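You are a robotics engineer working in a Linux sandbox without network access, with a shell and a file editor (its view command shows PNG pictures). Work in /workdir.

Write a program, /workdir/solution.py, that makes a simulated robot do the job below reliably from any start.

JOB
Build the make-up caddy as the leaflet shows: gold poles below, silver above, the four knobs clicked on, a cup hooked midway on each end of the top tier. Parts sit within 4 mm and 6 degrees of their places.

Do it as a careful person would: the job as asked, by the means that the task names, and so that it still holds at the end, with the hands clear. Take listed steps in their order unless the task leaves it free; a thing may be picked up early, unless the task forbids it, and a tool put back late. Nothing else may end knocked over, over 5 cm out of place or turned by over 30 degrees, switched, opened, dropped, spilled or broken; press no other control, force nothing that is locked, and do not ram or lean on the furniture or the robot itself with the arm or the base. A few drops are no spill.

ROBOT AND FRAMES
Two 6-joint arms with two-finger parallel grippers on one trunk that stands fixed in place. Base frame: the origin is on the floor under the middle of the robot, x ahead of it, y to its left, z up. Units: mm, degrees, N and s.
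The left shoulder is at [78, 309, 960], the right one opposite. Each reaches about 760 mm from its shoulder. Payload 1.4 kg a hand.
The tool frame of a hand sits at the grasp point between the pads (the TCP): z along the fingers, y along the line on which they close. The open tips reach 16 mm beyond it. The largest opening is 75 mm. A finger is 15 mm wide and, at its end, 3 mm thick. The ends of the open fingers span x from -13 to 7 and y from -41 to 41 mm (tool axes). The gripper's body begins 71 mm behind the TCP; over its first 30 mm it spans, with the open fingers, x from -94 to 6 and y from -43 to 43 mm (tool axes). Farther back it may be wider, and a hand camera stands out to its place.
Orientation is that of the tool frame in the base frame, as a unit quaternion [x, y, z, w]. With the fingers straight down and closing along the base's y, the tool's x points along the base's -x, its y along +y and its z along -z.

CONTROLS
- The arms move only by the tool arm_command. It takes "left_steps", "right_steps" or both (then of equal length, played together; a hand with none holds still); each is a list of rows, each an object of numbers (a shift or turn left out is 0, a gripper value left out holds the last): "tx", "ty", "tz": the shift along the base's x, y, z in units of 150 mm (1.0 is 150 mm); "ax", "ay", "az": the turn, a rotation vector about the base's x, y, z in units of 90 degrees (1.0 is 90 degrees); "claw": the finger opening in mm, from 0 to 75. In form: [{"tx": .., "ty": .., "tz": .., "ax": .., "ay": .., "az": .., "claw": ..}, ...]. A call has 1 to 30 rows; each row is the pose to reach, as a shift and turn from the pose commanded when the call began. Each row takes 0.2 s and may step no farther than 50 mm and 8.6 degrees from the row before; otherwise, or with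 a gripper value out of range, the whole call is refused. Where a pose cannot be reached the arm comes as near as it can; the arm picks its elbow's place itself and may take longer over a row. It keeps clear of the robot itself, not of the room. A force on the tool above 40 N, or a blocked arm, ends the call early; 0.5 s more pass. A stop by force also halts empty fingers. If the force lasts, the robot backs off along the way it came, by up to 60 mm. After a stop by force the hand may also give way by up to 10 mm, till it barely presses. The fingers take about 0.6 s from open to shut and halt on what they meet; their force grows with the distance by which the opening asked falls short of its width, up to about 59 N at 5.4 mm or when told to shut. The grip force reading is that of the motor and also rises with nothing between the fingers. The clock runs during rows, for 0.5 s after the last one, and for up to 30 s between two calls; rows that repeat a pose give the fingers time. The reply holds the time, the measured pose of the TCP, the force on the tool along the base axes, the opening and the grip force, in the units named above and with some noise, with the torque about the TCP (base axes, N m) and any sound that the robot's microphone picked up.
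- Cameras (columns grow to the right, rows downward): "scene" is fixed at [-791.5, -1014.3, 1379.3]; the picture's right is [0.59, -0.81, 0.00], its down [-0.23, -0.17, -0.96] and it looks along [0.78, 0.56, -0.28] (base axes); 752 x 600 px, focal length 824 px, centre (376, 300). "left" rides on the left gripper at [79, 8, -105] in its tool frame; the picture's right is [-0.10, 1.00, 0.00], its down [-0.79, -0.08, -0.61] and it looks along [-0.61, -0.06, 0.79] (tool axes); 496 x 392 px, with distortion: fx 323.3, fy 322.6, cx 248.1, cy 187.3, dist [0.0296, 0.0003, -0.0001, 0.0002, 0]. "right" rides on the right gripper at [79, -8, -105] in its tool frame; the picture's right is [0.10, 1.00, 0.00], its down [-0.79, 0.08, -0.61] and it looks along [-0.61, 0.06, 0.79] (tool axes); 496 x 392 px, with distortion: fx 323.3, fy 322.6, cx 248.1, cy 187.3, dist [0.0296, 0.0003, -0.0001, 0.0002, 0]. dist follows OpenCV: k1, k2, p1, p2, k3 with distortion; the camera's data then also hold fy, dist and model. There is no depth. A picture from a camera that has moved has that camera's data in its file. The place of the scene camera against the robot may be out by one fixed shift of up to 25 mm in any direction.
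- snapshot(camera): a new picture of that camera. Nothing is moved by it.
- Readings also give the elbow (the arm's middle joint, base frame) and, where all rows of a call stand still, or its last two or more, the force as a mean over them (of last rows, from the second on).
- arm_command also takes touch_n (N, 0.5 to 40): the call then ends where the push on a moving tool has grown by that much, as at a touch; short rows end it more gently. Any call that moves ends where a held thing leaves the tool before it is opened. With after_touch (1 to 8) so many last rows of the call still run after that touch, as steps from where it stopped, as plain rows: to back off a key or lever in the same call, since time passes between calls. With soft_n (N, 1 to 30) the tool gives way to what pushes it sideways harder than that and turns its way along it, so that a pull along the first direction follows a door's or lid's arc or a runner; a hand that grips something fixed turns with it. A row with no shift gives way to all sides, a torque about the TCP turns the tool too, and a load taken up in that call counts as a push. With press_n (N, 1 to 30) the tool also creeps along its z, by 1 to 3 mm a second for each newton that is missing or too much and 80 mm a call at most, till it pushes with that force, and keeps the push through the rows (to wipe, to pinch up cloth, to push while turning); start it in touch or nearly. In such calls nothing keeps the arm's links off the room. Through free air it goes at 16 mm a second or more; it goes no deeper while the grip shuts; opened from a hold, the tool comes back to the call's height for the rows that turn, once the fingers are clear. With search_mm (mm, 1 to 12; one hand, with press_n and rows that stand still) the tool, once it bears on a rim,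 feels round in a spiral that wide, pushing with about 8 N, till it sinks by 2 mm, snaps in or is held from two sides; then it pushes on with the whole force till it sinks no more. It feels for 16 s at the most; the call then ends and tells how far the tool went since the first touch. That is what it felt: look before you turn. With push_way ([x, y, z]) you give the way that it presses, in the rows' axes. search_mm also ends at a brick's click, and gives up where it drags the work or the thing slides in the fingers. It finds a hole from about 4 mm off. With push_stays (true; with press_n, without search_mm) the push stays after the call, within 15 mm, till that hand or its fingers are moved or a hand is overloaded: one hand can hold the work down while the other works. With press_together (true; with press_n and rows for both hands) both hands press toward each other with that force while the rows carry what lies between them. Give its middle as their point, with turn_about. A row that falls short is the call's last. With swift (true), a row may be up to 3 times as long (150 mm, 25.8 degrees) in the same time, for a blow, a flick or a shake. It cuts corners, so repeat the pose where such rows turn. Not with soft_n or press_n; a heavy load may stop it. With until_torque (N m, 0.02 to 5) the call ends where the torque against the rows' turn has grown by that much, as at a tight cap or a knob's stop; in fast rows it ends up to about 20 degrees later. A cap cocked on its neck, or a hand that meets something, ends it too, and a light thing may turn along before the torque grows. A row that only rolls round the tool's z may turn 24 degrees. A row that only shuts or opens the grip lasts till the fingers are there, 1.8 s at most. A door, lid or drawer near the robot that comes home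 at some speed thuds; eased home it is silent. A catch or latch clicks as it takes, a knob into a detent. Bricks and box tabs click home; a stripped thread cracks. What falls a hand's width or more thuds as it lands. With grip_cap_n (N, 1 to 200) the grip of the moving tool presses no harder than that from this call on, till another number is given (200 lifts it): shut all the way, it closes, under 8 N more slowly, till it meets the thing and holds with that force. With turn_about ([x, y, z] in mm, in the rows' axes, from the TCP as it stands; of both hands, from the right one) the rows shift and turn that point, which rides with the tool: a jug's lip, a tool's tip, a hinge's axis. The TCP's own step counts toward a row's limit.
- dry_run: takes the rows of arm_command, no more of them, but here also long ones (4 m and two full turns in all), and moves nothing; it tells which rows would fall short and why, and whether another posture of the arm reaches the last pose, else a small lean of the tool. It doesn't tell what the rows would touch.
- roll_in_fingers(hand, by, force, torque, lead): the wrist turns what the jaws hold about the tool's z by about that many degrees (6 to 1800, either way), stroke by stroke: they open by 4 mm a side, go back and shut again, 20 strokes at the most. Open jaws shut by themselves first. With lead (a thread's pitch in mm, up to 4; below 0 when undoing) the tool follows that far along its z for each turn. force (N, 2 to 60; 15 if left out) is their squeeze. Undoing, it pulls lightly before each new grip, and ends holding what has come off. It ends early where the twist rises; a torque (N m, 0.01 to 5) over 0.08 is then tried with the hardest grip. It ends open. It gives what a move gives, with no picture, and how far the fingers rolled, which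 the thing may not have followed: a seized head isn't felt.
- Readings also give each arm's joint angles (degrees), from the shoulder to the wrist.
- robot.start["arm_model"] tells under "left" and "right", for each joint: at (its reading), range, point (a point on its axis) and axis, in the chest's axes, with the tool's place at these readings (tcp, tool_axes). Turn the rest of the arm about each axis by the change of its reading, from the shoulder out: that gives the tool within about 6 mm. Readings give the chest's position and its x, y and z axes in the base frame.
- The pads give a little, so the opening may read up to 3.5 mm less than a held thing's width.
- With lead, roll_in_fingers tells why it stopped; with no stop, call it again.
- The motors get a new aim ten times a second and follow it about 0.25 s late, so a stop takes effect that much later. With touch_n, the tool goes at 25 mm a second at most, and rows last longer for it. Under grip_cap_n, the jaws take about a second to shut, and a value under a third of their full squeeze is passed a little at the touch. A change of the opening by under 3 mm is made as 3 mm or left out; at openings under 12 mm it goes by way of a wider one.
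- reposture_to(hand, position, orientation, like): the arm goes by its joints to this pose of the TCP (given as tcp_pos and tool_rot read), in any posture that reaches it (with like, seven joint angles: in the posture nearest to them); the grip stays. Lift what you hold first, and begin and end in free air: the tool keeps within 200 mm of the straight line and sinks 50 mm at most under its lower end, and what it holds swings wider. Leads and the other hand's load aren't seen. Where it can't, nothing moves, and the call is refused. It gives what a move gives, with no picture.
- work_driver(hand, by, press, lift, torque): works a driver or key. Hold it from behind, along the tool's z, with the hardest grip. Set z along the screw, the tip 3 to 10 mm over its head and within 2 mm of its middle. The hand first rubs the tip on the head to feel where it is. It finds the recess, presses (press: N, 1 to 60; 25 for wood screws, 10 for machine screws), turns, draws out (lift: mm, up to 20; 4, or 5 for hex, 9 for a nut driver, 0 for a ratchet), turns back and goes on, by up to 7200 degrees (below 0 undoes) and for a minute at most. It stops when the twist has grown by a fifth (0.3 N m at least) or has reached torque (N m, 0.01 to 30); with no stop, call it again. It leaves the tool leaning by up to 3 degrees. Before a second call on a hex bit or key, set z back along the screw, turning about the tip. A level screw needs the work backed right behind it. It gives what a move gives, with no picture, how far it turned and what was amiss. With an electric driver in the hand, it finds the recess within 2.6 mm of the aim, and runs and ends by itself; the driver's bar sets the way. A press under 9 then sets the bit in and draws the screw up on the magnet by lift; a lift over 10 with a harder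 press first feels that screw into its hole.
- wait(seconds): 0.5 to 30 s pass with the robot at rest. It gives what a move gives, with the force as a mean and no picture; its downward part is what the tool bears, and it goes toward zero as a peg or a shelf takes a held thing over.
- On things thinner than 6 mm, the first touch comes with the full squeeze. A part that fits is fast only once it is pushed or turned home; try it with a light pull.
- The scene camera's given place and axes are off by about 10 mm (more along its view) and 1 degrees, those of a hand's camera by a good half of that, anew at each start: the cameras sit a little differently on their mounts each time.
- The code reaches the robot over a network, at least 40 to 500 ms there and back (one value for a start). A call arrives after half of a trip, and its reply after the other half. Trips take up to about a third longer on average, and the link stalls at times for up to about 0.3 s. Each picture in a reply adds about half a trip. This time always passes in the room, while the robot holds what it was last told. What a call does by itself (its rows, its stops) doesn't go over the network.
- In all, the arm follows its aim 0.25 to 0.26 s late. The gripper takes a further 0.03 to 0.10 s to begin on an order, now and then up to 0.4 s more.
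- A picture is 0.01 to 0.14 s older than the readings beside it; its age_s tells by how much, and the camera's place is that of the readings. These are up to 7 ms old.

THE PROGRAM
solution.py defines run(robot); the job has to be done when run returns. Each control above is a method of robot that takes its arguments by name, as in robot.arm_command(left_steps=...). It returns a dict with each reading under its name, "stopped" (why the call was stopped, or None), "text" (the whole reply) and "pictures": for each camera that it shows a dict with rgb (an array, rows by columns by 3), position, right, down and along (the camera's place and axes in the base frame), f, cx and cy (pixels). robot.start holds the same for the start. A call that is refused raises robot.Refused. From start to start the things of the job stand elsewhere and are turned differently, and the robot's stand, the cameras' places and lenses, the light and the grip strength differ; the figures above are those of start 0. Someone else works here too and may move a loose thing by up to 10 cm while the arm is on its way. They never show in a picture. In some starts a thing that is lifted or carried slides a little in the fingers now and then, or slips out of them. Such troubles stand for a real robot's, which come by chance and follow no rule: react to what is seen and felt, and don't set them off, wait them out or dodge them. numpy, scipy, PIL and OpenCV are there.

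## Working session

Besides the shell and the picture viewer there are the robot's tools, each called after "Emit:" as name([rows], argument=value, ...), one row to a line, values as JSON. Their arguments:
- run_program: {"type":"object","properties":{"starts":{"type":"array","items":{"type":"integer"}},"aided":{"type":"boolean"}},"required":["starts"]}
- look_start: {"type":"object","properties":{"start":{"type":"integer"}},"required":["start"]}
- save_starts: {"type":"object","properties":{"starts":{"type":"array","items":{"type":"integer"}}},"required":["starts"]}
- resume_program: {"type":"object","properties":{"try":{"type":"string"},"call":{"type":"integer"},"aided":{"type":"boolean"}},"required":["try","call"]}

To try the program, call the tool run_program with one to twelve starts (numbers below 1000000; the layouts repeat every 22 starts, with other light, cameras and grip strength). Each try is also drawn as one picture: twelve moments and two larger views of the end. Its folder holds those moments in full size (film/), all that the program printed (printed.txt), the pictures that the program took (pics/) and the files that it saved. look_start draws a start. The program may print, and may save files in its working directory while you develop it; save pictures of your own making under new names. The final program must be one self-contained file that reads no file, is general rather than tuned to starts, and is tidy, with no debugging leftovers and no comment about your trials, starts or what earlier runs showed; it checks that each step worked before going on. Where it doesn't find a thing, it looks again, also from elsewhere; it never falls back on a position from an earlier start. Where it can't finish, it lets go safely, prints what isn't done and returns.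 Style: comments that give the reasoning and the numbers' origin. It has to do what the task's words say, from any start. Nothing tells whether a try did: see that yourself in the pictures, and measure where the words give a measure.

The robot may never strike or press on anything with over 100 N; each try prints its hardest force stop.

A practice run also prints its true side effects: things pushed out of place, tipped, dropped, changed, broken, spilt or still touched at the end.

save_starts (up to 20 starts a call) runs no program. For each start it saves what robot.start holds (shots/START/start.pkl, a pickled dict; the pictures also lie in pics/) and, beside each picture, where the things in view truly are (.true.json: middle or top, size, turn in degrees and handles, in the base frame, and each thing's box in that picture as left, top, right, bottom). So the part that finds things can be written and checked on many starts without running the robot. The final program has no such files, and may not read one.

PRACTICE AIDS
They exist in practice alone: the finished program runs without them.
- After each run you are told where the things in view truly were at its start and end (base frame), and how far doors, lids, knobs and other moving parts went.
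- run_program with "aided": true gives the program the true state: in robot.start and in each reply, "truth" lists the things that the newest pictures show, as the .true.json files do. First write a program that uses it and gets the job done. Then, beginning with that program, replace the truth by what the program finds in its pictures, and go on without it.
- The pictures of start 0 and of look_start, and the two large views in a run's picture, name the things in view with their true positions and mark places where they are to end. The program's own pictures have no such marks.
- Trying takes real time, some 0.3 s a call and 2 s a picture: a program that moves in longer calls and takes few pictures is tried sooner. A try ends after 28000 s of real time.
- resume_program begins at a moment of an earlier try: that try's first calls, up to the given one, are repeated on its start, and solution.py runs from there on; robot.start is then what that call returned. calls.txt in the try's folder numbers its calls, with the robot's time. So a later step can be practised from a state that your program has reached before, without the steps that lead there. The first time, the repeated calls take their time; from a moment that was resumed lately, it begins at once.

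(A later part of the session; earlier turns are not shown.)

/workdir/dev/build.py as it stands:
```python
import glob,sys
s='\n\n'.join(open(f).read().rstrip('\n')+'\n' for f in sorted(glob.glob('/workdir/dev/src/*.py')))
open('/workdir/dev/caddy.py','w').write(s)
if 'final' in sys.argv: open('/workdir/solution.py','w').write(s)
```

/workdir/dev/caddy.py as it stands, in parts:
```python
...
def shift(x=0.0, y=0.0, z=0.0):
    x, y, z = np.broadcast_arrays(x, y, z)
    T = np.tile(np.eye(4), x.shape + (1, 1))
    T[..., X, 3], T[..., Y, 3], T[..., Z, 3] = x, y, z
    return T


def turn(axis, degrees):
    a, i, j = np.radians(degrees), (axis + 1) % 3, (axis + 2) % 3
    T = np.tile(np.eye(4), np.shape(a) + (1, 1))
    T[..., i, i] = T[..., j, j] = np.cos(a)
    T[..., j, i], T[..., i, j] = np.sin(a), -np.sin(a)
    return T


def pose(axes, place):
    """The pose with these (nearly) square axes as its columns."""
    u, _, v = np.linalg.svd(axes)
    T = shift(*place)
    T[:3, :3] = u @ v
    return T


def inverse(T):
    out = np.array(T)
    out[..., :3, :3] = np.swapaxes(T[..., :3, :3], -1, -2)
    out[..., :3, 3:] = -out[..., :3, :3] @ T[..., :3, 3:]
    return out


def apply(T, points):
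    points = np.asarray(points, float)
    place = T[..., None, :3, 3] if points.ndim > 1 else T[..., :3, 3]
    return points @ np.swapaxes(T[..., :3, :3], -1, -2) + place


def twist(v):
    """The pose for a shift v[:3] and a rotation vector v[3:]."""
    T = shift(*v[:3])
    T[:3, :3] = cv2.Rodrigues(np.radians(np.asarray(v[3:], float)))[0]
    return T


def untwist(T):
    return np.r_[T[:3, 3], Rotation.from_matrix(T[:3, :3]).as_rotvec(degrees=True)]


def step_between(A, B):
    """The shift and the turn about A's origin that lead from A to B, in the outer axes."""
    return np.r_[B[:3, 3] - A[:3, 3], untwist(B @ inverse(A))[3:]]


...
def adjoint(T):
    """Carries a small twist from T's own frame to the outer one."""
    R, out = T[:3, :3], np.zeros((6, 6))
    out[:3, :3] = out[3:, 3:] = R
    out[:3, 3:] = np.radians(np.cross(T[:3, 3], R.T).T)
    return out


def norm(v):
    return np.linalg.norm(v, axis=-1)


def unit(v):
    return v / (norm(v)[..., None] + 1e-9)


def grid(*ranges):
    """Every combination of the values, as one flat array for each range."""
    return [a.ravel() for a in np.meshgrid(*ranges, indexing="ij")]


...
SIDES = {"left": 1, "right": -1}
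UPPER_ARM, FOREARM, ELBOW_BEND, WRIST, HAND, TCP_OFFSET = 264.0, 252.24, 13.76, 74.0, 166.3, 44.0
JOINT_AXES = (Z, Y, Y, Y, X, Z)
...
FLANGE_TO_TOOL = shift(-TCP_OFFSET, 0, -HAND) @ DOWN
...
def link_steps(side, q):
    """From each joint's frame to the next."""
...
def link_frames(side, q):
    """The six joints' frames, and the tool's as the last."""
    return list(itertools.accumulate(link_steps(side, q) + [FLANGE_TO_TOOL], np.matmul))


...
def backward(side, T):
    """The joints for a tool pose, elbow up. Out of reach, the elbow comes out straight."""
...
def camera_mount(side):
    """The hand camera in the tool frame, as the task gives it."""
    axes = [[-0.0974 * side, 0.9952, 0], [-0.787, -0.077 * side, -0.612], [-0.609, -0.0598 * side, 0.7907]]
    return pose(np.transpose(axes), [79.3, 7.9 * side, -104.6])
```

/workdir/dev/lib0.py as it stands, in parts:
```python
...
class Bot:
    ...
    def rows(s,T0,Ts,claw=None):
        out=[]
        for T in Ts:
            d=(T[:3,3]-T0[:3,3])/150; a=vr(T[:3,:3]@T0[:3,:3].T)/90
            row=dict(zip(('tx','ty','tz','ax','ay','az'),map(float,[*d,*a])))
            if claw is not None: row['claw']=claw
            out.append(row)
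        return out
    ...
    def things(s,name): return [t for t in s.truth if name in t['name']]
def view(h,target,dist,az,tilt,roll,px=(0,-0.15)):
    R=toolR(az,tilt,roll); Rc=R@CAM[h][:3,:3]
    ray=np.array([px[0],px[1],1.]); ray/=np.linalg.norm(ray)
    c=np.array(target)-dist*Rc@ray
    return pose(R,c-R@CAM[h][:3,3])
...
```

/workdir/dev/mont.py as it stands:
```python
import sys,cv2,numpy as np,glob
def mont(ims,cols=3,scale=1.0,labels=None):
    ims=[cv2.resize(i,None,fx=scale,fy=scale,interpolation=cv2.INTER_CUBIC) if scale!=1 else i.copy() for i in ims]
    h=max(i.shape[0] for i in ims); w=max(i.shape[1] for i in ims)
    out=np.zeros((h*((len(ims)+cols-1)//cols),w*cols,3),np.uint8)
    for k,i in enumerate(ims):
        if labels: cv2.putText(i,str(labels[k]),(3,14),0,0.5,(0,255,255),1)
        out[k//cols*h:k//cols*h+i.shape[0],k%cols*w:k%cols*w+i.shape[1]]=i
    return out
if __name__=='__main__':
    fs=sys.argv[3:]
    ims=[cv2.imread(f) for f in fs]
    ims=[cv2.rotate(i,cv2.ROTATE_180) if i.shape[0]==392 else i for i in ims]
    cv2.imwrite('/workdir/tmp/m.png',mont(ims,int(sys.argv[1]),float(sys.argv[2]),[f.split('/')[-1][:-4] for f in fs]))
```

```bash
cd /workdir/dev; cat > src/20_shapes.py <<'E'
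# --------------------------------------------------------------------------------------- shapes

OUTLINE, BORE, CREASE = 1, 2, 3     # how an edge shows: against the background, dark inside, anyhow


class Shape:
    """A mesh of lofts. A loft is a list of (ring of points, how that ring shows as an edge); it runs
    from the underside outward, up and inward, so that all faces look out."""

    def __init__(self, *lofts):
        points, faces, edges = [], [], []
        for loft in lofts:
            n, first_point, first_face = len(loft[0][0]), len(points), len(faces)
            for ring, _ in loft:
                points.extend(ring)
            for k, i in itertools.product(range(len(loft) - 1), range(n)):
                j, p, f = (i + 1) % n, first_point + k * n, first_face + k * n
                faces.append([p + i, p + j, p + n + j, p + n + i])
                edges.append([p + j, p + n + j, f + i, f + j, 0])
                if k:
                    edges.append([p + i, p + j, f + i, f - n + i, loft[k][1]])
        self.points, self.faces, self.edges = np.array(points), np.array(faces), np.array(edges)
        corners = self.points[self.faces]
        self.normals = np.cross(corners[:, 2] - corners[:, 0], corners[:, 3] - corners[:, 1])
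        self.face_middles = corners.mean(1)
        self.middle = (self.points.min(0) + self.points.max(0)) / 2
        self.radius = norm(self.points - self.middle).max()

    def facing(self, eye):
        return ((eye - self.face_middles) * self.normals).sum(1) > 0

    def skin(self, spacing):
        """Points all over the surface, about this far apart."""
        cloud = []
        for a, b, c, d in self.points[self.faces]:
            u, v = (np.linspace(0, 1, int(2 * length / spacing) + 2)
                    for length in (max(norm(b - a), norm(c - d)), max(norm(d - a), norm(c - b))))
            u, v = (w[:, None] for w in grid(u, v))
            cloud.append((a * (1 - u) + b * u) * (1 - v) + (d * (1 - u) + c * u) * v)
        cloud = np.concatenate(cloud)
        return cloud[np.unique(np.round(cloud / spacing), axis=0, return_index=True)[1]]


def round_loft(profile, at=(0, 0), n=20):
    """From (radius, height[, edge]) rows. The polygon is widened to the circle's mean radius."""
    a, widen = np.arange(n) * 2 * np.pi / n, 2 / (1 + math.cos(math.pi / n))
    ring = np.c_[np.cos(a), np.sin(a), np.zeros(n)] * widen
    return [(ring * max(r, 0.001) + [*at, z], sum(edge)) for r, z, *edge in profile]


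def square_loft(half_x, half_y, radius, profile, at=(0, 0)):
    """A rectangle with round corners, from (inset, height[, edge]) rows; it is capped at both ends."""
    a = np.pi / 2 * np.add(*grid(range(4), np.linspace(0, 1, 4)))
    signs = np.repeat([(1, 1), (-1, 1), (-1, -1), (1, -1)], 4, axis=0)
    rings = []
    for inset, z, *edge in profile:
        r = max(radius - inset, 0.01)
        xy = signs * [half_x - inset - r, half_y - inset - r] + r * np.c_[np.cos(a), np.sin(a)]
        rings.append((np.c_[xy + at, np.full(16, z)], sum(edge)))
    return capped(rings)


def capped(rings):
    first, last = ((r.mean(0) + 0.001 * (r - r.mean(0)), 0) for r in (rings[0][0], rings[-1][0]))
    return [first, *rings, last]


def box(x, y, z):
    """The eight corners for three (from, to) pairs."""
    return np.array(list(itertools.product(x, y, z)), float)


# ---------------------------------------------------------------------------------------- parts

# All sizes were measured by fitting these shapes to close pictures of the kit.
TRAY_X, TRAY_Y, WALL = 100.0, 60.0, 2.0                 # half sizes of the base and the tiers
CORNERS = [(88.0, 48.0), (-88.0, 48.0), (-88.0, -48.0), (88.0, -48.0)]   # the poles' axes
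BASE_RIM, SOCKET_TOP, SOCKET_FLOOR, TIER_RIM, BOSS_TOP = 42.0, 40.5, 21.0, 25.5, 12.5
POLE_RADIUS, PIN_RADIUS = 7.0, 3.8
GOLD_SHOULDER, GOLD_TIP, SILVER_SHOULDER, SILVER_TIP = 89.0, 118.0, 65.3, 87.0
BALL_RADIUS, BALL_HEIGHT = 10.5, 25.5
CUP_X, CUP_Y, CUP_RIM, HOOK_X, HOOK_TOP = 17.0, 22.2, 42.0, 25.1, 44.5
MAT_X, MAT_Y, MAT_THICKNESS, MAT_TOP = 160.0, 380.0, 9.0, 754.0
ROW_X, ROW_YS, PEG_YS = -115.0, (189.0, 241.0, 293.0, 345.0), (-75.0, -25.0, 25.0, 75.0)


def tray_shape(bottom, rim, boss):
    walls = square_loft(TRAY_X, TRAY_Y, 8, [(3, bottom), (0.9, bottom + 0.9), (0, bottom + 3), (0, rim),
                                            (WALL, rim), (WALL, bottom + 2)])
    return Shape(walls, *(round_loft([(0, bottom + 2), *boss, (0, boss[-1][1])], at, 16) for at in CORNERS))


def pole_shape(shoulder_height, tip):
    return Shape(round_loft([(0, 0), (POLE_RADIUS, 0), (POLE_RADIUS, shoulder_height, CREASE),
                             (PIN_RADIUS, shoulder_height), (PIN_RADIUS, tip - 2.3), (1.4, tip), (0, tip)]))


def knob_shape():
    arc = np.linspace(-math.acos(POLE_RADIUS / BALL_RADIUS), np.pi / 2, 12)
    ball = [(BALL_RADIUS * math.cos(a), BALL_HEIGHT + BALL_RADIUS * math.sin(a)) for a in arc]
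    return Shape(round_loft([(0, 12), (4.2, 12), (4.2, 0, BORE), (POLE_RADIUS, 0), *ball]))


def cup_shape():
    """The hook is on the +x side: a plate on the rim, and a lip that hangs from it."""
    return Shape(square_loft(CUP_X, CUP_Y, 5, [(1, 0), (0, 1), (0, CUP_RIM), (2.8, CUP_RIM), (2.8, 2)]),
                 square_loft(5.3, 18.4, 0.5, [(0, CUP_RIM), (0, HOOK_TOP)], (HOOK_X - 5.3, 0)),
                 square_loft(1.0, 18.4, 0.5, [(0, 28), (0, CUP_RIM)], (HOOK_X - 1, 0)))


# A finger's cross sections in the tool frame: z, then x of its front and back, then y of its
# inner and outer face counted from the pad.
FINGER = np.array([(-62, 5, -75, 4, 24), (-45, 5, -63.7, 3.3, 22.7), (-9.4, 5.4, -30.5, 0.8, 7.6),
                   (16, 6.5, -7.2, -0.2, 2.4)])


def finger_shape(side):
    rings = [np.array([[front, side * outer, z], [back, side * outer, z], [back, side * inner, z],
                       [front, side * inner, z]])[::side] for z, front, back, inner, outer in FINGER]
    return Shape(capped([(ring, 0) for ring in rings]))


class Kind:
    """What all parts of one sort share. `colour` weighs red, green and blue so that the part stands out."""

    def __init__(self, name, shape, colour=None):
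        self.name, self.shape, self.colour = name, shape, colour
        self.skin = shape.skin(2.5 if shape.radius < 200 else 100)


PINK, GOLDEN, GREEN, DARK = (1.5, -2.0, 0.5), (0.9, 0.4, -1.3), (-1.6, 1.6, 0.0), (-0.4, -0.4, -0.4)
BASE = Kind("base", tray_shape(15.5, BASE_RIM, [(10, 17.5), (10, 41), (8, 41), (6.9, 39.2, BORE), (6.9, 21)]), PINK)
TIER = Kind("tier", tray_shape(0, TIER_RIM, [(8, 2), (8, BOSS_TOP), (3.9, BOSS_TOP, BORE), (3.9, 2.5)]))
GOLD = Kind("gold pole", pole_shape(GOLD_SHOULDER, GOLD_TIP), GOLDEN)
SILVER = Kind("silver pole", pole_shape(SILVER_SHOULDER, SILVER_TIP))
KNOB = Kind("knob", knob_shape(), PINK)
CUP = Kind("cup", cup_shape(), PINK)
MAT = Kind("mat", Shape(square_loft(MAT_X, MAT_Y, 0.1, [(0, -0.1), (0, 0)])), GREEN)
HOLDER = Kind("holder", Shape(round_loft([(0, 0), (12.7, 0), (12.7, 18), (0, 18)])), GOLDEN)
FINGERS = {side: Kind("finger", finger_shape(side), DARK) for side in (1, -1)}


def arm_blocks(side, width):
    """Convex blocks that cover an arm, as (index into link_frames, corners)."""
    blocks = [(6, box((-94, 8), (-85, 85), (-101, -59))), (6, box((-80, -8), (-36, 36), (-190, -101))),
              (6, box((62, 100), (8 * side - 19, 8 * side + 19), (-128, -90))),
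              (6, box((-8, 75), (-15, 15), (-140, -112))),
              (3, box((-35, 75), (-35, 35), (-110, 30))), (2, box((-35, 75), (-35, 35), (-30, FOREARM))),
              (1, box((-35, 35), (-40, 40), (-80, UPPER_ARM + 35)))]
    for s, k in itertools.product((1, -1), range(3)):
        blocks.append((6, FINGERS[s].shape.points[4 * k + 4:4 * k + 12] + [0, s * width / 2, 0]))
    return blocks
E
cat > src/30_filter.py <<'E'
# -------------------------------------------------------------------------- the Kalman filter

def spread(along, about):
    """A covariance from the standard deviations along and about x, y and z (one number for all three)."""
    return np.diag(np.r_[np.broadcast_to(along, 3), np.broadcast_to(about, 3)] ** 2.0)


class Belief:
    """The joint covariance of all uncertain poses, each with six numbers in its own frame."""

    def __init__(self):
        self.guesses, self.P = [], np.zeros((0, 0))

    def forget_from(self, count):
        del self.guesses[count:]
        self.P = self.P[:6 * count, :6 * count].copy()

    def follow(self, chain):
        """The pose at the end of a chain of poses and guesses, and how the state twists it."""
        T, J = np.eye(4), np.zeros((6, len(self.P)))
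        for link in chain:
            if isinstance(link, Guess):
                T = T @ link.T
                J[:, link.slot] = adjoint(T)
            else:
                T = T @ link
        return T, J


class Guess:
    """An uncertain pose."""

    def __init__(self, belief, T, covariance):
        self.belief, self.slot = belief, slice(len(belief.P), len(belief.P) + 6)
        belief.guesses.append(self)
        belief.P = np.pad(belief.P, (0, 6))
        self.reset(T, covariance)

    def reset(self, T, covariance):
        self.fade(0)
        self.T = T
        self.loosen(covariance)

    def fade(self, share):
        self.belief.P[self.slot] *= share
        self.belief.P[:, self.slot] *= share

    def loosen(self, covariance):
        self.belief.P[self.slot, self.slot] += covariance


def end_of(chain):
    T = np.eye(4)
    for link in chain:
        T = T @ (link.T if isinstance(link, Guess) else link)
    return T


class Thing:
    """A part, posed in the frame of what carries it: the mat, a hand or another part."""

    def __init__(self, belief, kind, parent, T, covariance):
        self.kind, self.parent, self.guess = kind, parent, Guess(belief, T, covariance)

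    def chain(self):
        return (self.parent.chain() if self.parent else []) + [self.guess]

    @property
    def T(self):
        return end_of(self.chain())

    @property
    def middle(self):
        return apply(self.T, self.kind.shape.middle)

    def rides_on(self, other):
        return self is other or self.parent is other or (
            isinstance(self.parent, Thing) and self.parent.rides_on(other))
E
cat > src/40_vision.py <<'E'
# ------------------------------------------------------------------------------------- pictures

class View:
    """A hand camera's picture, with the chain that poses the camera and what the arms hide in it."""

    def __init__(self, picture, chain, blocks):
        self.chain, self.T = chain, end_of(chain)
        self.height, self.width = picture["rgb"].shape[:2]
        self.f, self.c = np.array([picture["f"], picture["fy"]]), np.array([picture["cx"], picture["cy"]])
        self.k1 = picture["dist"][0]
        self.rgb = white_balanced(picture["rgb"].astype(np.float32))
        self.free_depth = np.full((self.height, self.width), 1e4, np.float32)
        for corners in blocks:
            self.cover(apply(inverse(self.T), corners))
        # Their own edges must not be taken for a part's, so the arms hide 3 px more all round.
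        self.free_depth = cv2.erode(self.free_depth, np.ones((7, 7), np.uint8))

    def cover(self, corners):
        a, b = np.array(list(itertools.combinations(corners, 2))).transpose(1, 0, 2)
        cloud = np.concatenate([a + t * (b - a) for t in np.linspace(0, 1, 9)])
        cloud = cloud[cloud[:, Z] > 8]
        if len(cloud) > 2:
            mask = np.zeros(self.free_depth.shape, np.uint8)
            cv2.fillConvexPoly(mask, cv2.convexHull(self.pixels(cloud).round().astype(np.int32)), 1)
            self.free_depth[mask > 0] = np.minimum(self.free_depth[mask > 0], cloud[:, Z].min())

    def pixels(self, seen):
        """Where points in the camera's frame show. Of the distortion only k1 amounts to anything."""
        xy = seen[..., :2] / np.maximum(seen[..., 2:], 1)
        return self.c + self.f * xy * (1 + self.k1 * np.minimum((xy * xy).sum(-1, keepdims=True), 1.5))

    def rays(self, pixels):
        xy = (pixels - self.c) / self.f
        return np.c_[xy / (1 + self.k1 * (xy * xy).sum(-1, keepdims=True)), np.ones(len(xy))]

    def shows(self, pixels, depth):
        column, row = np.moveaxis(pixels.round().astype(int), -1, 0)
        inside = (column > 3) & (row > 3) & (column < self.width - 4) & (row < self.height - 4) & (depth > 20)
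        return inside & (depth < self.free_depth[row * inside, column * inside])


def sample(image, pixels):
    pixels = pixels.astype(np.float32)
    return cv2.remap(image, pixels[..., 0], pixels[..., 1], cv2.INTER_LINEAR, borderMode=cv2.BORDER_REPLICATE)


def chroma(rgb):
    """Red and blue against green, as logarithms: shade does not change them."""
    soft = cv2.GaussianBlur(rgb, (0, 0), 1.0) + 8
    return np.log(soft[..., 0] / soft[..., 1]), np.log(soft[..., 2] / soft[..., 1])


def white_balanced(rgb):
    """Takes out the colour cast: the bright, nearly grey pixels are table, wall and tiers."""
    (red, blue), light = chroma(rgb), rgb.mean(2)
    grey = (light > np.percentile(light, 60)) & (light < 250) & (abs(red) < 0.25) & (abs(blue) < 0.3)
    if grey.sum() < 500:
        return rgb
    return rgb * np.exp(np.float32([-np.median(red[grey]), 0, -np.median(blue[grey]) - 0.05]))


# -------------------------------------------------------------- matching outlines to pictures

def front_triangles(shape, seen_pose):
    faces = shape.faces[shape.facing(inverse(seen_pose)[:3, 3])]
    return apply(seen_pose, shape.points)[np.r_[faces[:, [0, 1, 2]], faces[:, [0, 2, 3]]]]


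def behind(triangles, points):
    """Which points lie over 1 mm behind one of the triangles; all in the camera's frame."""
    a, b, c = triangles.transpose(1, 0, 2)
    rays, inside = points.astype(np.float32), True
    for p, q in ((a, b), (b, c), (c, a)):
        inside = inside & (rays @ np.cross(p, q).T.astype(np.float32) < 0)
    i, j = np.nonzero(inside)
    normal = np.cross(b[j] - a[j], c[j] - a[j])
    share = (normal * a[j]).sum(1) / (normal * points[i]).sum(1)
    hidden = np.zeros(len(points), bool)
    hidden[i[(1 - share) * norm(points[i]) > 1]] = True
    return hidden


class Sighting:
    """The edge points that one thing should show in one view, and the edges found near them."""

    def __init__(self, view, thing, seen_pose, own_triangles, other_triangles):
        self.view, self.thing, shape = view, thing, thing.kind.shape
        front = shape.facing(inverse(seen_pose)[:3, 3])
        start, end, face, other_face, shows_as = shape.edges.T
        rim = front[face] != front[other_face]
        corners = apply(seen_pose, shape.points)
        used = np.flatnonzero(rim | ((shows_as > 0) & front[face]))
        # One point every 3 px or so; the long outlines need fewer.
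        a, b = corners[start[used]], corners[end[used]]
        depth = np.maximum((a[:, Z] + b[:, Z]) / 2, shape.radius)
        length = np.minimum(norm(view.pixels(a) - view.pixels(b)), norm(a - b) * view.f[0] / depth)
        marks = np.arange(1.5, length.sum(), np.clip(shape.radius / 25, 3, 6))
        k = np.searchsorted(np.cumsum(length), marks)
        points = a[k] + ((np.cumsum(length)[k] - marks) / length[k])[:, None] * (b - a)[k]
        pixels, edge = view.pixels(points), used[k]
        along = unit(view.pixels(points + 0.5 * unit(b - a)[k]) - pixels)
        across = np.c_[-along[:, 1], along[:, 0]]
        outward = across * np.where(front[face[edge]], 1, -1)[:, None]
        keep = view.shows(pixels, points[:, Z])
        keep[keep] = ~behind(np.concatenate([own_triangles, *other_triangles]), points[keep])
        outline = keep & rim[edge]
        outline[outline] = ~behind(own_triangles, 3000 * view.rays((pixels + 2 * outward)[outline]))
        keep &= outline | (shows_as[edge] > 0)
        self.points = apply(inverse(seen_pose), points[keep])
        self.pixels, self.depth = pixels[keep], points[keep, Z]
        self.normals = np.where(outline[:, None], outward, across)[keep]
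        self.shows_as = np.where(outline, OUTLINE, shows_as[edge])[keep]

    def search(self, reach):
        """Finds for each point the likeliest edge within `reach` px along its normal."""
        half = int(max(2, reach / 2.5))                 # the filter's half width, in half pixels
        offsets = np.arange(-2 * math.ceil(reach) - half - 2, 2 * math.ceil(reach) + half + 3) / 2
        line = self.pixels[:, None] + offsets[:, None] * self.normals[:, None]
        along = (self.normals[:, ::-1] * [-1.2, 1.2])[:, None]
        profile = sum(sample(self.view.rgb, line + k * along) for k in (-1, 0, 1)) / 3
        sums = np.cumsum(np.pad(profile, ((0, 0), (1, 0), (0, 0))), 1)
        before, after = sums[:, half:-half - 1] - sums[:, :-2 * half - 1], sums[:, 2 * half + 1:] - sums[:, half + 1:-half]
        rise, offsets, line = (after - before) / half, offsets[half:-half], line[:, half:-half]
        brighter = rise.mean(2)
        strength = np.sqrt(brighter ** 2 + 2 * ((rise - brighter[..., None]) ** 2).sum(2))
        strength[self.shows_as == BORE] = brighter[self.shows_as == BORE]
        if self.thing.kind.colour:
            strength[self.shows_as == OUTLINE] = -rise[self.shows_as == OUTLINE] @ self.thing.kind.colour
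        strength /= profile[:, half:-half].mean(2) + 25
        left, middle, right = strength[:, :-2], strength[:, 1:-1], strength[:, 2:]
        peak = (middle >= left) & (middle > right) & (middle > 0.018)       # above the grain
        peak &= self.view.shows(line[:, 1:-1], self.depth[:, None])
        merit = peak * np.minimum(middle, 0.15) * np.exp(-0.5 * (offsets[1:-1] / (0.6 * reach)) ** 2)
        best = np.arange(len(merit)), merit.argmax(1)
        curve = np.minimum(left[best] - 2 * middle[best] + right[best], -1e-9)
        offset = offsets[1:-1][best[1]] + np.clip(0.25 * (left[best] - right[best]) / curve, -0.5, 0.5)
        self.found = self.pixels + offset[:, None] * self.normals
        self.weights = peak[best] * np.minimum(middle[best] / 0.08, 1)
        self.reach = reach

    def geometry(self, belief):
        """The points in the camera's frame, their pixels' slopes by a twist of the thing, and its slope."""
        (camera, J_camera), (T, J_thing) = belief.follow(self.view.chain), belief.follow(self.thing.chain())
        seen_pose = inverse(camera) @ T
        seen = apply(seen_pose, self.points)
        scaled = self.normals * self.view.f / seen[:, Z:]
        slope = np.c_[scaled, -(scaled * seen[:, :Z]).sum(1) / seen[:, Z]] @ seen_pose[:3, :3]
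        slope = np.c_[slope, np.radians(np.cross(self.points, slope))]
        return seen, slope, adjoint(inverse(T)) @ (J_thing - J_camera)

    def doubt(self, belief):
        """By how many pixels the points may be off (one standard deviation)."""
        _, slope, J = self.geometry(belief)
        return np.sqrt(np.percentile(((slope @ (J @ belief.P @ J.T)) * slope).sum(1), 80) + 1e-9)

    def evidence(self, belief, tolerance):
        """The normal equations that this sighting adds. Points beyond the tolerance fade out."""
        seen, slope, J = self.geometry(belief)
        miss = ((self.view.pixels(seen) - self.found) * self.normals).sum(1)
        self.hits = (abs(miss) < 1.0) * np.minimum(2 * self.weights, 1)
        weights = self.weights / (1 + (miss / tolerance) ** 2) ** 2 / tolerance ** 2
        # Neighbouring points share their errors, so no sighting counts as more than 40 of them.
        weights *= min(1, 40 / (self.weights.sum() + 1e-9))
        # Blur makes outlines swell or shrink by some 0.25 px; that is solved for and dropped.
        slope = np.c_[slope, self.shows_as == OUTLINE]
        H, g = slope.T @ (slope * weights[:, None]), slope.T @ (weights * miss)
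        swell = H[:6, 6] / (H[6, 6] + 0.25 ** -2)
        return J.T @ (H[:6, :6] - np.outer(swell, H[6, :6])) @ J, J.T @ (g[:6] - swell * g[6])


def sightings(view, things, wanted):
    """The sightings of the wanted things; all the things may hide them."""
    view.T = end_of(view.chain)
    in_view = []
    for thing in things:
        seen_pose, shape = inverse(view.T) @ thing.T, thing.kind.shape
        middle = apply(seen_pose, shape.middle)
        size = math.asin(min(1, shape.radius / norm(middle)))
        if math.acos(unit(middle)[Z]) - size < 0.8:     # half the picture's diagonal, in radians
            in_view.append((thing, seen_pose, front_triangles(shape, seen_pose), unit(middle), size))
    found = []
    for thing, seen_pose, triangles, direction, size in in_view:
        if thing in wanted:
            others = [t for other, _, t, d, s in in_view if other is not thing and other.kind is not MAT
                      and d @ direction > math.cos(min(math.pi, s + size))]
            found.append(Sighting(view, thing, seen_pose, triangles, others))
    return [s for s in found if len(s.points) >= 6]


def fit(belief, views, things, wanted, widest=30):
    """An iterated Kalman update by the outlines of the wanted things. The search for edges begins as
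    wide as the doubt asks and narrows to 2 px. Gives the last sightings."""
    before, size = [g.T for g in belief.guesses], len(belief.P)
    change, limit, doubts = np.zeros(size), widest / 0.7, {}
    for last in itertools.repeat(False):
        seen = [s for view in views for s in sightings(view, things, wanted)]
        for s in seen:
            if (s.view, s.thing) not in doubts:
                doubts[s.view, s.thing] = 2 + 2.5 * s.doubt(belief)
        if not seen:
            return seen
        last = limit == 2
        limit = max(2, min(limit * 0.7, max(doubts.values())))
        for s in seen:
            s.search(min(limit, doubts[s.view, s.thing]))
        for narrowing in (1.0, 0.6, 0.4):
            H, g = map(sum, zip(*(s.evidence(belief, max(0.8, narrowing * s.reach)) for s in seen)))
            gain = np.eye(size) + belief.P @ H
            change = np.linalg.solve(gain, belief.P @ (H @ change - g))
            for guess, T in zip(belief.guesses, before):
                guess.T = T @ twist(change[guess.slot])
        if last:
            P = np.linalg.solve(gain, belief.P)
            belief.P = (P + P.T) / 2
            return seen


def agreement(seen, thing):
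    """The share of a thing's edge points that lie on edges, and how many points there are."""
    hits = np.concatenate([[]] + [s.hits for s in seen if s.thing is thing])
    return hits.sum() / max(len(hits), 1), len(hits)
E
python3 build.py; cat > /tmp/a.py <<'E'
import sys,time; sys.path.insert(0,'/workdir/dev')
t=time.time()
import caddy as c
print(time.time()-t,[(k.name,len(k.skin),len(k.shape.faces)) for k in (c.BASE,c.TIER,c.GOLD,c.KNOB,c.CUP,c.MAT)])
E
OMP_NUM_THREADS=1 python3 /tmp/a.py
```

```text
0.7625553607940674 [('base', 14098, 496), ('tier', 12882, 432), ('gold pole', 1042, 120), ('knob', 478, 300), ('cup', 2722, 192), ('mat', 45, 48)]
```

```bash
cd /workdir/dev; cat > src/50_finding.py <<'E'
# ------------------------------------------------------------------------------- finding parts

CELL = 2.0          # the overhead maps' mm per cell


def colour_mask(view, colour):
    """Where the picture has a kind's colour. The limits lie midway between the kit's colours."""
    red, blue = chroma(view.rgb)
    if colour is PINK:
        return (red > 0.2) & (blue > -0.07)
    if colour is GOLDEN:
        return (red > -0.15) & (blue < -0.5)
    return (red < -0.2) & (red - blue < -0.1)


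def silhouette(view, thing):
    mask = np.zeros((view.height, view.width), np.uint8)
    seen = apply(inverse(view.T) @ thing.T, thing.kind.shape.points)
    if (seen[:, Z] > 20).sum() > 2:
        outline = cv2.convexHull(view.pixels(seen[seen[:, Z] > 20]).round().astype(np.int32))
        cv2.polylines(cv2.fillConvexPoly(mask, outline, 1), [outline], True, 1, 5)
    return mask


def overhead(views, kind, cells, known):
    """What the views show at these cells of a level plane, as a mean over the views. What really lies
    in the plane adds up; the rest smears out. For a coloured kind it is the share of views that show
    the colour. For the others it is the edges, as complex numbers that turn twice as fast as they do."""
    total, count = 0, 0
    for view in views:
        seen = apply(inverse(view.T), cells)
        pixels = view.pixels(seen)
        valid = view.shows(pixels, seen[..., Z])
        for thing in known:
            if thing.kind.colour is kind.colour and thing.kind is not MAT:
                valid &= sample(silhouette(view, thing), pixels) == 0
        if kind.colour:
            value = sample(colour_mask(view, kind.colour).astype(np.float32), pixels)
        else:
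            down, across = np.gradient(np.log(sample(view.rgb.mean(2), pixels) + 20))
            slope = down + 1j * across
            value = slope ** 2 / (abs(slope) ** 2 + 0.03 ** 2)
        total, count = total + value * valid, count + valid
    return total / (count + 0.5)


def template(kind, T):
    """What `overhead` gives for a part at pose T above the origin."""
    half = int((kind.shape.radius + 14) / CELL)
    inside = np.zeros((2 * half + 1,) * 2, np.uint8)
    cells = apply(T, kind.shape.points)[:, [Y, X]] / CELL + half
    cv2.fillConvexPoly(inside, cv2.convexHull((cells * 16).astype(np.int32)), 1, shift=4)
    if kind.colour:
        ring = cv2.dilate(inside, np.ones((11, 11))) - cv2.dilate(inside, np.ones((3, 3)))
        return inside / inside.sum() - ring / ring.sum()
    down, across = np.gradient(cv2.GaussianBlur(inside.astype(float), (0, 0), 1.2))
    edges = (down + 1j * across) ** 2
    return edges / abs(edges).sum()


def resting_poses(kind):
    """The ways a part can rest on a level top, with its middle above the origin."""
    turns = [np.eye(4)]
    if kind in (GOLD, SILVER):
        turns.append(turn(Y, 90))
    if kind is KNOB:        # on its ball and the end of its stem
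        turns.insert(0, turn(Y, 90 - math.degrees(math.asin((BALL_RADIUS - POLE_RADIUS) / BALL_HEIGHT))))
    if kind is CUP:
        turns += [turn(Y, -90), turn(X, 90), turn(X, -90), turn(Y, 90)]
    poses = []
    for T in turns:
        x, y, _ = apply(T, kind.shape.middle)
        poses.append(shift(-x, -y, 0 if kind is BASE else -apply(T, kind.shape.points)[:, Z].min()) @ T)
    return poses


def correlate(image, kernel):
    parts = (np.real, np.imag) if np.iscomplexobj(image) else (np.real,)
    return sum(cv2.filter2D(part(image).astype(np.float32), -1, part(kernel).astype(np.float32),
                            borderType=cv2.BORDER_CONSTANT) for part in parts)


def rough_poses(views, kind, xs, ys, floor, known):
    """Likely poses of a part that rests on this floor within the two ranges."""
    xs, ys = np.arange(*xs, CELL), np.arange(*ys, CELL)
    poses, maps = [], {}
    for rest in resting_poses(kind):
        heights = apply(rest, kind.shape.points)[:, Z]
        level = 5 * round((heights.max() if kind is TIER else (heights.min() + heights.max()) / 2) / 5)
        if level not in maps:
            cells = np.stack(np.meshgrid(xs, ys, [floor + level], indexing="ij"), -1)[:, :, 0]
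            maps[level] = overhead(views, kind, cells, known)
        evidence = maps[level] ** 3 if kind.colour else maps[level]
        yaws = np.arange(0, 180, 4) if kind in (BASE, TIER) else np.arange(0, 360, 10 if kind is not KNOB else 20)
        scores = np.array([correlate(evidence, template(kind, turn(Z, yaw) @ rest)) for yaw in yaws])
        best = scores.max(0)
        for _ in range(2):
            i, j = np.unravel_index(best.argmax(), best.shape)
            poses.append((best[i, j], xs[i], ys[j], turn(Z, yaws[scores[:, i, j].argmax()]) @ rest))
            best[max(i - 10, 0):i + 11, max(j - 10, 0):j + 11] = -1
    top = max(p[0] for p in poses)
    # The maps tell little of which way round a small part lies; the outlines decide that.
    spins = {CUP: (0, 90, 180, 270), KNOB: (0, 90, 180, 270), GOLD: (0, 180), SILVER: (0, 180)}.get(kind, (0,))
    return [shift(x, y, floor) @ turn(Z, spin) @ T for score, x, y, T in poses if score > max(0.8 * top, 0.05)
            for spin in spins]


def colour_share(views, thing):
    """How much of a thing's visible silhouette has its colour."""
    matching = total = 0
    for view in views:
        inside = cv2.erode(silhouette(view, thing), np.ones((9, 9))) > 0
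        inside &= view.free_depth > norm(thing.middle - view.T[:3, 3])
        if inside.any():
            matching, total = matching + colour_mask(view, thing.kind.colour)[inside].sum(), total + inside.sum()
    return matching / max(total, 1)


def best_match(views, kind, poses, known, covariance):
    """Fits a part from each of the poses, with the cameras held fixed. Gives (agreement, pose)."""
    results = [(0, None)]
    for T in poses:
        belief = Belief()
        thing = Thing(belief, kind, None, T @ shift(*kind.shape.middle), covariance)
        thing.chain = lambda guess=thing.guess: [guess, shift(*-kind.shape.middle)]
        share, count = agreement(fit(belief, views, known + [thing], [thing]), thing)
        clash = any(norm(thing.middle - other.middle) < min(kind.shape.radius, other.kind.shape.radius) * 0.6
                    for other in known if other.kind is kind)
        if not clash and (kind.colour is None or colour_share(views, thing) > 0.55):
            results.append((share * count / (count + 10), thing.T))
    return max(results, key=lambda result: result[0])


def rough_mat(views):
    """The mat lies about square to the robot; this finds the place that covers the most green."""
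    xs, ys = np.arange(100, 1000, 10.0), np.arange(-800, 800, 10.0)
    cells = np.stack(np.meshgrid(xs, ys, [MAT_TOP], indexing="ij"), -1)[:, :, 0]
    green = np.minimum(overhead(views, MAT, cells, []), 0.6).astype(np.float32)
    covered = cv2.boxFilter(green, -1, (int(MAT_Y / 5) + 1, int(MAT_X / 5) + 1), borderType=cv2.BORDER_CONSTANT)
    i, j = np.unravel_index(covered.argmax(), covered.shape)
    return shift(xs[i], ys[j], MAT_TOP) if covered.max() > 0.15 else None
E
cat > src/60_arm.py <<'E'
# ----------------------------------------------------------------------------------------- arms

SLOP = spread(0.8, 0.15)        # what fixed joint errors leave unexplained from posture to posture


class Arm:
    """One arm's readings, and the guesses that lead from them to where its tool really is."""

    def __init__(self, belief, name):
        self.name, self.side = name, SIDES[name]
        sizes = (1.0, 1.5, 1.5, 3.0, 3.0, 3.0)          # the task: mostly 2 to 6 degrees in all
        self.errors = [Guess(belief, np.eye(4), spread(0, np.eye(3)[axis] * size))
                       for axis, size in zip(JOINT_AXES, sizes)]
        self.slop = Guess(belief, np.eye(4), SLOP)
        self.mount = Guess(belief, camera_mount(self.side), spread(6, 0.45))
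        self.reading, self.q, self.width = None, None, 75.0

    def read(self, T):
        """Takes a new reading of the tool. The slop changes wholly over some 150 mm or 30 degrees."""
        if self.reading is not None:
            step = step_between(self.reading, T)
            share = math.exp(-norm(step[:3]) / 300 - norm(step[3:]) / 60)
            self.slop.fade(share)
            self.slop.loosen((1 - share ** 2) * SLOP)
            self.slop.T = twist(share * untwist(self.slop.T))
        self.reading, self.q = T, backward(self.side, T)

    def links(self, q):
        return [link for pair in zip(link_steps(self.side, q), self.errors) for link in pair] + [FLANGE_TO_TOOL]

    def chain(self):
        return self.links(self.q) + [self.slop]

    @property
    def T(self):
        return end_of(self.chain())

    @property
    def offsets(self):
        """True joint angles minus read ones."""
        return np.array([untwist(error.T)[3 + axis] for error, axis in zip(self.errors, JOINT_AXES)])

    def blocks(self):
        frames = link_frames(self.side, self.q + self.offsets)[:-1] + [self.T]
        return [apply(frames[link], corners) for link, corners in arm_blocks(self.side, self.width)]
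E
python3 build.py; cat > dbg.py <<'E'
import sys,pickle,time; sys.path.insert(0,'/workdir/dev')
import numpy as np, cv2
import caddy as c
from mont import mont
np.set_printoptions(precision=2,suppress=True,linewidth=200)
def draw(v,seen,sc=2):
    im=cv2.resize(np.clip(v.rgb[...,::-1],0,255).astype(np.uint8),None,fx=sc,fy=sc,interpolation=cv2.INTER_CUBIC)
    for s in seen:
        if s.view is not v: continue
        px=v.pixels(c.apply(c.inverse(v.T)@s.thing.T,s.points))
        for p,h in zip(px,s.hits):
            col=(0,255,0) if h>.5 else (255,255,0) if h>0 else (0,0,255)
            x,y=((p+.5)*sc-.5).round().astype(int); im[max(y,0):y+(2 if sc>1 else 1),max(x,0):x+(2 if sc>1 else 1)]=col
    return cv2.rotate(im,cv2.ROTATE_180)
KN={'base':(c.BASE,42),'tier':(c.TIER,26),'gold':(c.GOLD,118),'silver':(c.SILVER,87),'cup':(c.CUP,45),'knob':(c.KNOB,36)}
def truth_kind(t): return [v for k,v in KN.items() if k in t['name']][0][0]
def camT(p): return c.pose(np.array([p['right'],p['down'],p['along']]).T,p['position'])
E
cat > t5.py <<'E'
from dbg import *
from caddy import *
def run(n,show=False):
    log=pickle.load(open(f'/workdir/runs/006_start{n}/log.pkl','rb')); t0=time.time()
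    B=Belief(); arms={h:Arm(B,h) for h in SIDES}
    mat=Thing(B,MAT,None,np.eye(4),spread(0,0)); fixed=[mat]
    for y in ROW_YS:
        fixed+=[Thing(B,GOLD,mat,shift(ROW_X,y),spread((.5,.5,.2),(.4,.4,0))),Thing(B,SILVER,mat,shift(ROW_X,-y),spread((.5,.5,.2),(.4,.4,0))),Thing(B,HOLDER,mat,shift(ROW_X,y),spread(0,0))]
    loose=[Thing(B,k,mat,np.eye(4),spread(0,0)) for k in [BASE,TIER,TIER,CUP,CUP]+[KNOB]*4]
    for h,a in arms.items():
        n0=len(B.guesses); vs=[]; fs=[]
        for p in log:
            if p['cam']==h and p['tag'] in('finger75','finger14'):
                w=p['read'][h+'_gripper_width']; v=View(p,[a.mount],[box((-94,8),(-85,85),(-101,-59))])
                f=[Thing(B,FINGERS[s],None,shift(y=s*w/2),spread(.1,.05)) for s in(1,-1)]
                seen=fit(B,[v],f,f); print(h,[agreement(seen,x) for x in f],untwist(inverse(camera_mount(a.side))@a.mount.T))
        B.forget_from(n0)
    n0=len(B.guesses); views=[]; truth={}
    for p in log:
        for t in p['truth'] or []: truth[t['name'],tuple(t['centre'])]=t
        if p['tag'].startswith('survey'):
            a=arms[p['cam']]; a.read(camT(p)@inverse(camera_mount(a.side)))
            views.append(View(p,a.links(a.q)+[Guess(B,np.eye(4),SLOP),a.mount],a.blocks()))
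    mat.guess.reset(rough_mat(views),spread((25,25,1),(.05,.05,3))); print('rough',untwist(mat.T),time.time()-t0)
    P=B.P.copy()
    for k in range(2):
        B.P=P.copy(); seen=fit(B,views,fixed,[mat] if k==0 else fixed,60 if k==0 else 12); print(untwist(mat.T),agreement(seen,mat),agreement(seen,fixed[1]),agreement(seen,fixed[2]),[a.offsets for a in arms.values()],time.time()-t0)
    import copy
    fr=[copy.copy(v) for v in views]
    for v in fr: v.T=end_of(v.chain); v.chain=[v.T]
    known=list(fixed)
    for th in loose:
        ps=rough_poses(fr,th.kind,(180,900),(-600,600),752,known); t1=time.time()
        sc,T=best_match(fr,th.kind,ps,known,spread(4,8))
        if T is None: print('NOT FOUND',th.kind.name); continue
        th.guess.reset(inverse(mat.T)@T,spread(3,3)); known.append(th)
        tr=min((t for t in truth.values() if truth_kind(t) is th.kind),key=lambda t:norm(np.array(t['centre'])-th.middle))
        print(th.kind.name,len(ps),round(sc,2),th.middle,th.middle-tr['centre'],'yaw %.0f/%.0f tilt %.0f/%.0f'%(np.degrees(np.arctan2(T[1,0],T[0,0])),tr['yaw'],np.degrees(np.arccos(T[2,2])),tr['tilt']),'%.1f %.1f'%(t1-t0,time.time()-t0))
    seen=fit(B,views,known,known,6); print([round(agreement(seen,t)[0],2) for t in known]); print(np.std([untwist(g.T) for g in B.guesses[n0:]],0),time.time()-t0)
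    if show: cv2.imwrite('/workdir/tmp/m.png',mont([draw(v,seen,1) for v in views],4))
if __name__=='__main__':
    for n in sys.argv[1:]: run(n,True)
E
OMP_NUM_THREADS=1 python3 t5.py 3
```

```text
left [(np.float64(0.9743589743589743), 117), (np.float64(0.878092284306236), 115)] [-3.63  0.12 -7.19  0.62 -0.11 -0.2 ]
left [(np.float64(0.9142857142857143), 105), (np.float64(0.9289613302471569), 103)] [-3.55 -0.07 -6.97  0.58 -0.15 -0.21]
right [(np.float64(0.892754404775558), 124), (np.float64(0.899194500874728), 128)] [-1.11  4.11 -5.37 -0.07 -0.26 -0.65]
right [(np.float64(0.9313725490196079), 102), (np.float64(0.9456922948950588), 101)] [-0.97  3.84 -5.29 -0.19 -0.31 -0.67]Traceback (most recent call last):
  File "/workdir/dev/t5.py", line 42, in <module>
    for n in sys.argv[1:]: run(n,True)
                           ~~~^^^^^^^^
  File "/workdir/dev/t5.py", line 24, in run
    mat.guess.reset(rough_mat(views),spread((25,25,1),(.05,.05,3))); print('rough',untwist(mat.T),time.time()-t0)
                                                                                           ^^^^^
  File "/workdir/dev/caddy.py", line 393, in T
    return end_of(self.chain())
  File "/workdir/dev/caddy.py", line 378, in end_of
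    T = T @ (link.T if isinstance(link, Guess) else link)
        ~~^~~~~~~~~~~~~~~~~~~~~~~~~~~~~~~~~~~~~~~~~~~~~~~
ValueError: matmul: Input operand 1 does not have enough dimensions (has 0, gufunc core with signature (n?,k),(k,m?)->(n?,m?) requires 1)
```

```bash
cd /workdir/dev; cat > /tmp/a.py <<'E'
import sys; sys.path.insert(0,'/workdir/dev')
from dbg import *
from caddy import *
ims=[]
for n in (3,7,16):
  log=pickle.load(open(f'/workdir/runs/006_start{n}/log.pkl','rb'))
  for p in [p for p in log if p['tag'] in('survey1','survey3')]:
    v=View(p,[np.eye(4)],[]); r,b=chroma(v.rgb)
    im=np.clip(v.rgb[...,::-1],0,255).astype(np.uint8)
    im[colour_mask(v,GREEN)]=(0,255,0); im[colour_mask(v,PINK)]=(255,0,255); im[colour_mask(v,GOLDEN)]=(0,200,255)
    ims.append(cv2.rotate(im,cv2.ROTATE_180))
    m=(r<-.1)&(v.rgb.mean(2)>50); print(n,np.percentile(r[m],[10,50,90]),np.percentile(b[m],[10,50,90]))
cv2.imwrite('/workdir/tmp/m.png',mont(ims,4,.7))
E
OMP_NUM_THREADS=1 python3 /tmp/a.py
```

```text
3 [-0.27 -0.23 -0.18] [-0.2  -0.17 -0.15]
3 [-0.29 -0.23 -0.16] [-0.22 -0.18 -0.15]
3 [-0.27 -0.24 -0.21] [-0.2  -0.19 -0.17]
3 [-0.28 -0.25 -0.18] [-0.2  -0.19 -0.16]
7 [-0.26 -0.22 -0.18] [-0.19 -0.17 -0.14]
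7 [-0.27 -0.21 -0.13] [-0.21 -0.17 -0.14]
7 [-0.27 -0.25 -0.18] [-0.2  -0.18 -0.17]
7 [-0.29 -0.25 -0.19] [-0.19 -0.18 -0.16]
16 [-0.27 -0.23 -0.17] [-0.19 -0.15 -0.13]
16 [-0.27 -0.24 -0.15] [-0.18 -0.17 -0.14]
16 [-0.29 -0.27 -0.22] [-0.18 -0.17 -0.16]
16 [-0.29 -0.26 -0.2 ] [-0.18 -0.17 -0.15]
```

View /workdir/tmp/m.png

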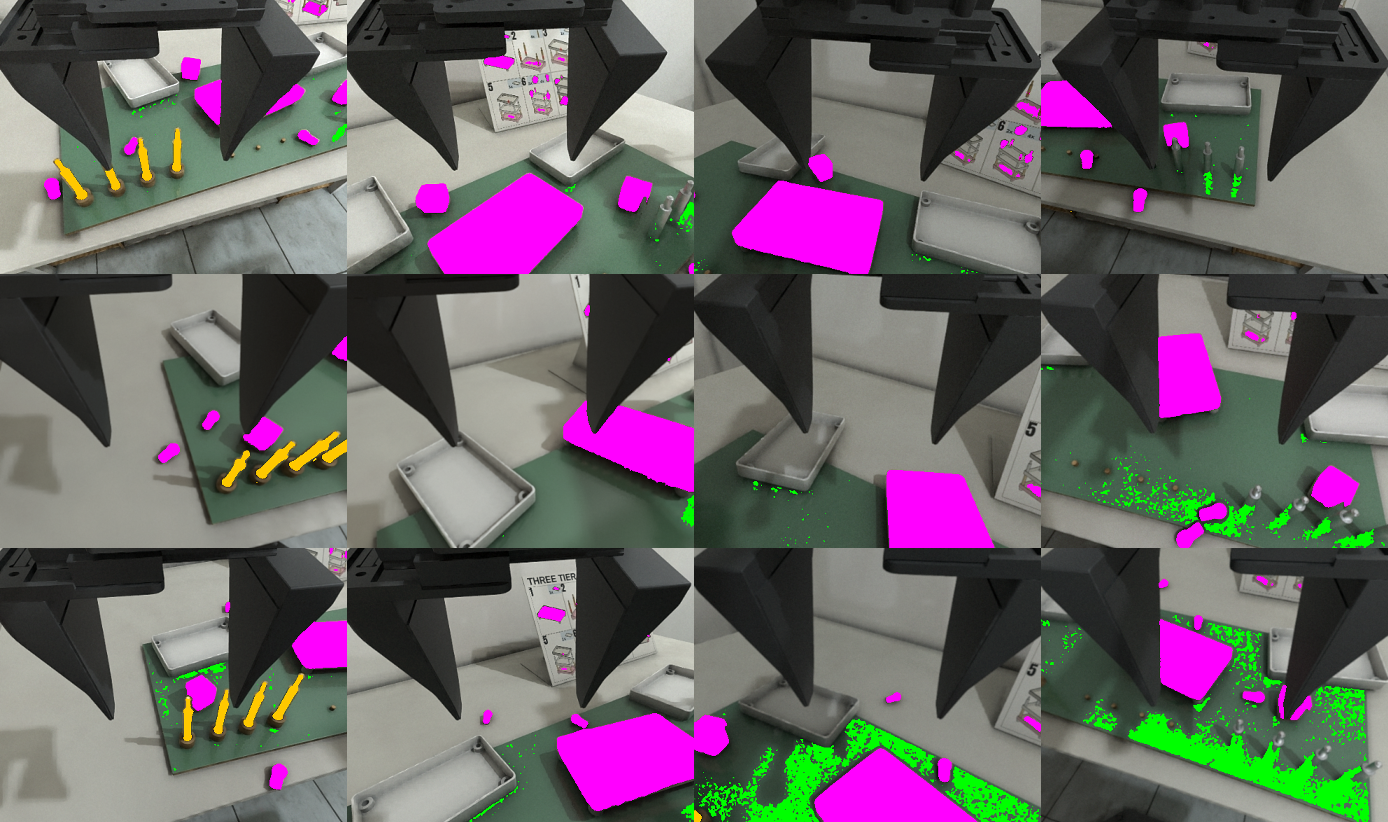

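```bash
cd /workdir/dev; python3 - <<'E'
import re
p='src/50_finding.py'; s=open(p).read()
s=s.replace("return (red < -0.2) & (red - blue < -0.1)","return (red < -0.12) & (blue < -0.09)"); open(p,'w').write(s)
p='src/40_vision.py'; s=open(p).read()
s=s.replace("def __init__(self, picture, chain, blocks):","def __init__(self, picture, balance, chain, blocks):").replace('white_balanced(picture["rgb"].astype(np.float32))','picture["rgb"] * balance')
a=s.index("def white_balanced"); b=s.index("# ------",a)
s=s[:a]+'''def white_balance(pictures):
    """Gains that take out a camera's colour cast: the bright, nearly grey pixels are table and wall."""
    rgb = np.concatenate([picture["rgb"] for picture in pictures]).astype(np.float32)
    (red, blue), light = chroma(rgb), rgb.mean(2)
    grey = (light > np.percentile(light, 60)) & (light < 250) & (abs(red) < 0.25) & (abs(blue) < 0.3)
    return np.exp(np.float32([-np.median(red[grey]), 0, -np.median(blue[grey]) - 0.05]))


'''+s[b:]; open(p,'w').write(s)
p='t5.py'; s=open(p).read()
s=s.replace("n0=len(B.guesses); vs=[]; fs=[]","n0=len(B.guesses); a.balance=white_balance([p for p in log if p['cam']==h and p['tag']=='finger75'])").replace("View(p,","View(p,a.balance,").replace("; print(h,[agreement(seen,x) for x in f],untwist(inverse(camera_mount(a.side))@a.mount.T))","")
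s=s.replace("np.set_","np.set_")
open(p,'w').write(s)
p='dbg.py'; s=open(p).read(); s=s.replace("linewidth=200)","linewidth=200,legacy='1.25')"); open(p,'w').write(s)
E
python3 build.py; OMP_NUM_THREADS=1 python3 t5.py 3
```

```text
Traceback (most recent call last):
  File "/workdir/dev/t5.py", line 42, in <module>
    for n in sys.argv[1:]: run(n,True)
                           ~~~^^^^^^^^
  File "/workdir/dev/t5.py", line 24, in run
    mat.guess.reset(rough_mat(views),spread((25,25,1),(.05,.05,3))); print('rough',untwist(mat.T),time.time()-t0)
                                                                                           ^^^^^
  File "/workdir/dev/caddy.py", line 393, in T
    return end_of(self.chain())
  File "/workdir/dev/caddy.py", line 378, in end_of
    T = T @ (link.T if isinstance(link, Guess) else link)
        ~~^~~~~~~~~~~~~~~~~~~~~~~~~~~~~~~~~~~~~~~~~~~~~~~
ValueError: matmul: Input operand 1 does not have enough dimensions (has 0, gufunc core with signature (n?,k),(k,m?)->(n?,m?) requires 1)
```

```bash
cd /workdir/dev; cat > /tmp/a.py <<'E'
import sys; sys.path.insert(0,'/workdir/dev')
from dbg import *
from caddy import *
for n in (3,7,16,1,2):
  log=pickle.load(open(f'/workdir/runs/006_start{n}/log.pkl','rb'))
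  for h in SIDES:
    print(n,h,np.round(np.log([white_balance([p]) for p in log if p['cam']==h and p['tag'] in('finger75','finger14','survey1','survey3','survey5')])[:,[0,2]].T,2).tolist())
B=Belief(); a=Arm(B,'left'); p=log[0]; a.read(camT(p)@inverse(camera_mount(1))); v=View(p,np.float32([1,1,1]),a.chain()+[a.mount],a.blocks())
print(np.unique(v.free_depth,return_counts=True))
E
OMP_NUM_THREADS=1 python3 /tmp/a.py
```

```text
3 left [[0.009999999776482582, 0.009999999776482582, 0.0, 0.009999999776482582, 0.009999999776482582], [0.029999999329447746, 0.019999999552965164, 0.029999999329447746, 0.019999999552965164, 0.009999999776482582]]
3 right [[-0.019999999552965164, -0.029999999329447746, -0.019999999552965164, -0.019999999552965164, -0.019999999552965164], [0.03999999910593033, 0.03999999910593033, 0.03999999910593033, 0.019999999552965164, 0.019999999552965164]]
7 left [[-0.05999999865889549, -0.05999999865889549, -0.05999999865889549, -0.05999999865889549, -0.05999999865889549], [0.05000000074505806, 0.03999999910593033, 0.05000000074505806, 0.05000000074505806, 0.03999999910593033]]
7 right [[-0.019999999552965164, -0.029999999329447746, -0.019999999552965164, -0.019999999552965164, -0.019999999552965164], [0.029999999329447746, 0.05000000074505806, 0.05999999865889549, 0.029999999329447746, 0.029999999329447746]]
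16 left [[0.029999999329447746, 0.029999999329447746, 0.029999999329447746, 0.029999999329447746, 0.029999999329447746], [-0.029999999329447746, -0.03999999910593033, -0.019999999552965164, -0.03999999910593033, -0.03999999910593033]]
16 right [[0.05000000074505806, 0.05000000074505806, 0.05000000074505806, 0.05000000074505806, 0.05000000074505806], [-0.029999999329447746, -0.029999999329447746, -0.029999999329447746, -0.03999999910593033, -0.03999999910593033]]
1 left [[0.0, 0.0, -0.0, 0.0, 0.0], [-0.009999999776482582, -0.019999999552965164, -0.009999999776482582, -0.019999999552965164, -0.019999999552965164]]
1 right [[0.019999999552965164, 0.019999999552965164, 0.019999999552965164, 0.019999999552965164, 0.019999999552965164], [-0.03999999910593033, -0.03999999910593033, -0.03999999910593033, -0.05999999865889549, -0.05999999865889549]]
2 left [[-0.029999999329447746, -0.029999999329447746, -0.029999999329447746, -0.029999999329447746, -0.029999999329447746], [0.009999999776482582, 0.0, 0.009999999776482582, -0.019999999552965164, -0.009999999776482582]]
2 right [[-0.019999999552965164, -0.029999999329447746, -0.029999999329447746, -0.019999999552965164, -0.019999999552965164], [-0.009999999776482582, -0.0, -0.0, -0.029999999329447746, -0.029999999329447746]]
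(array([8.19], dtype=float32), array([194432]))
```

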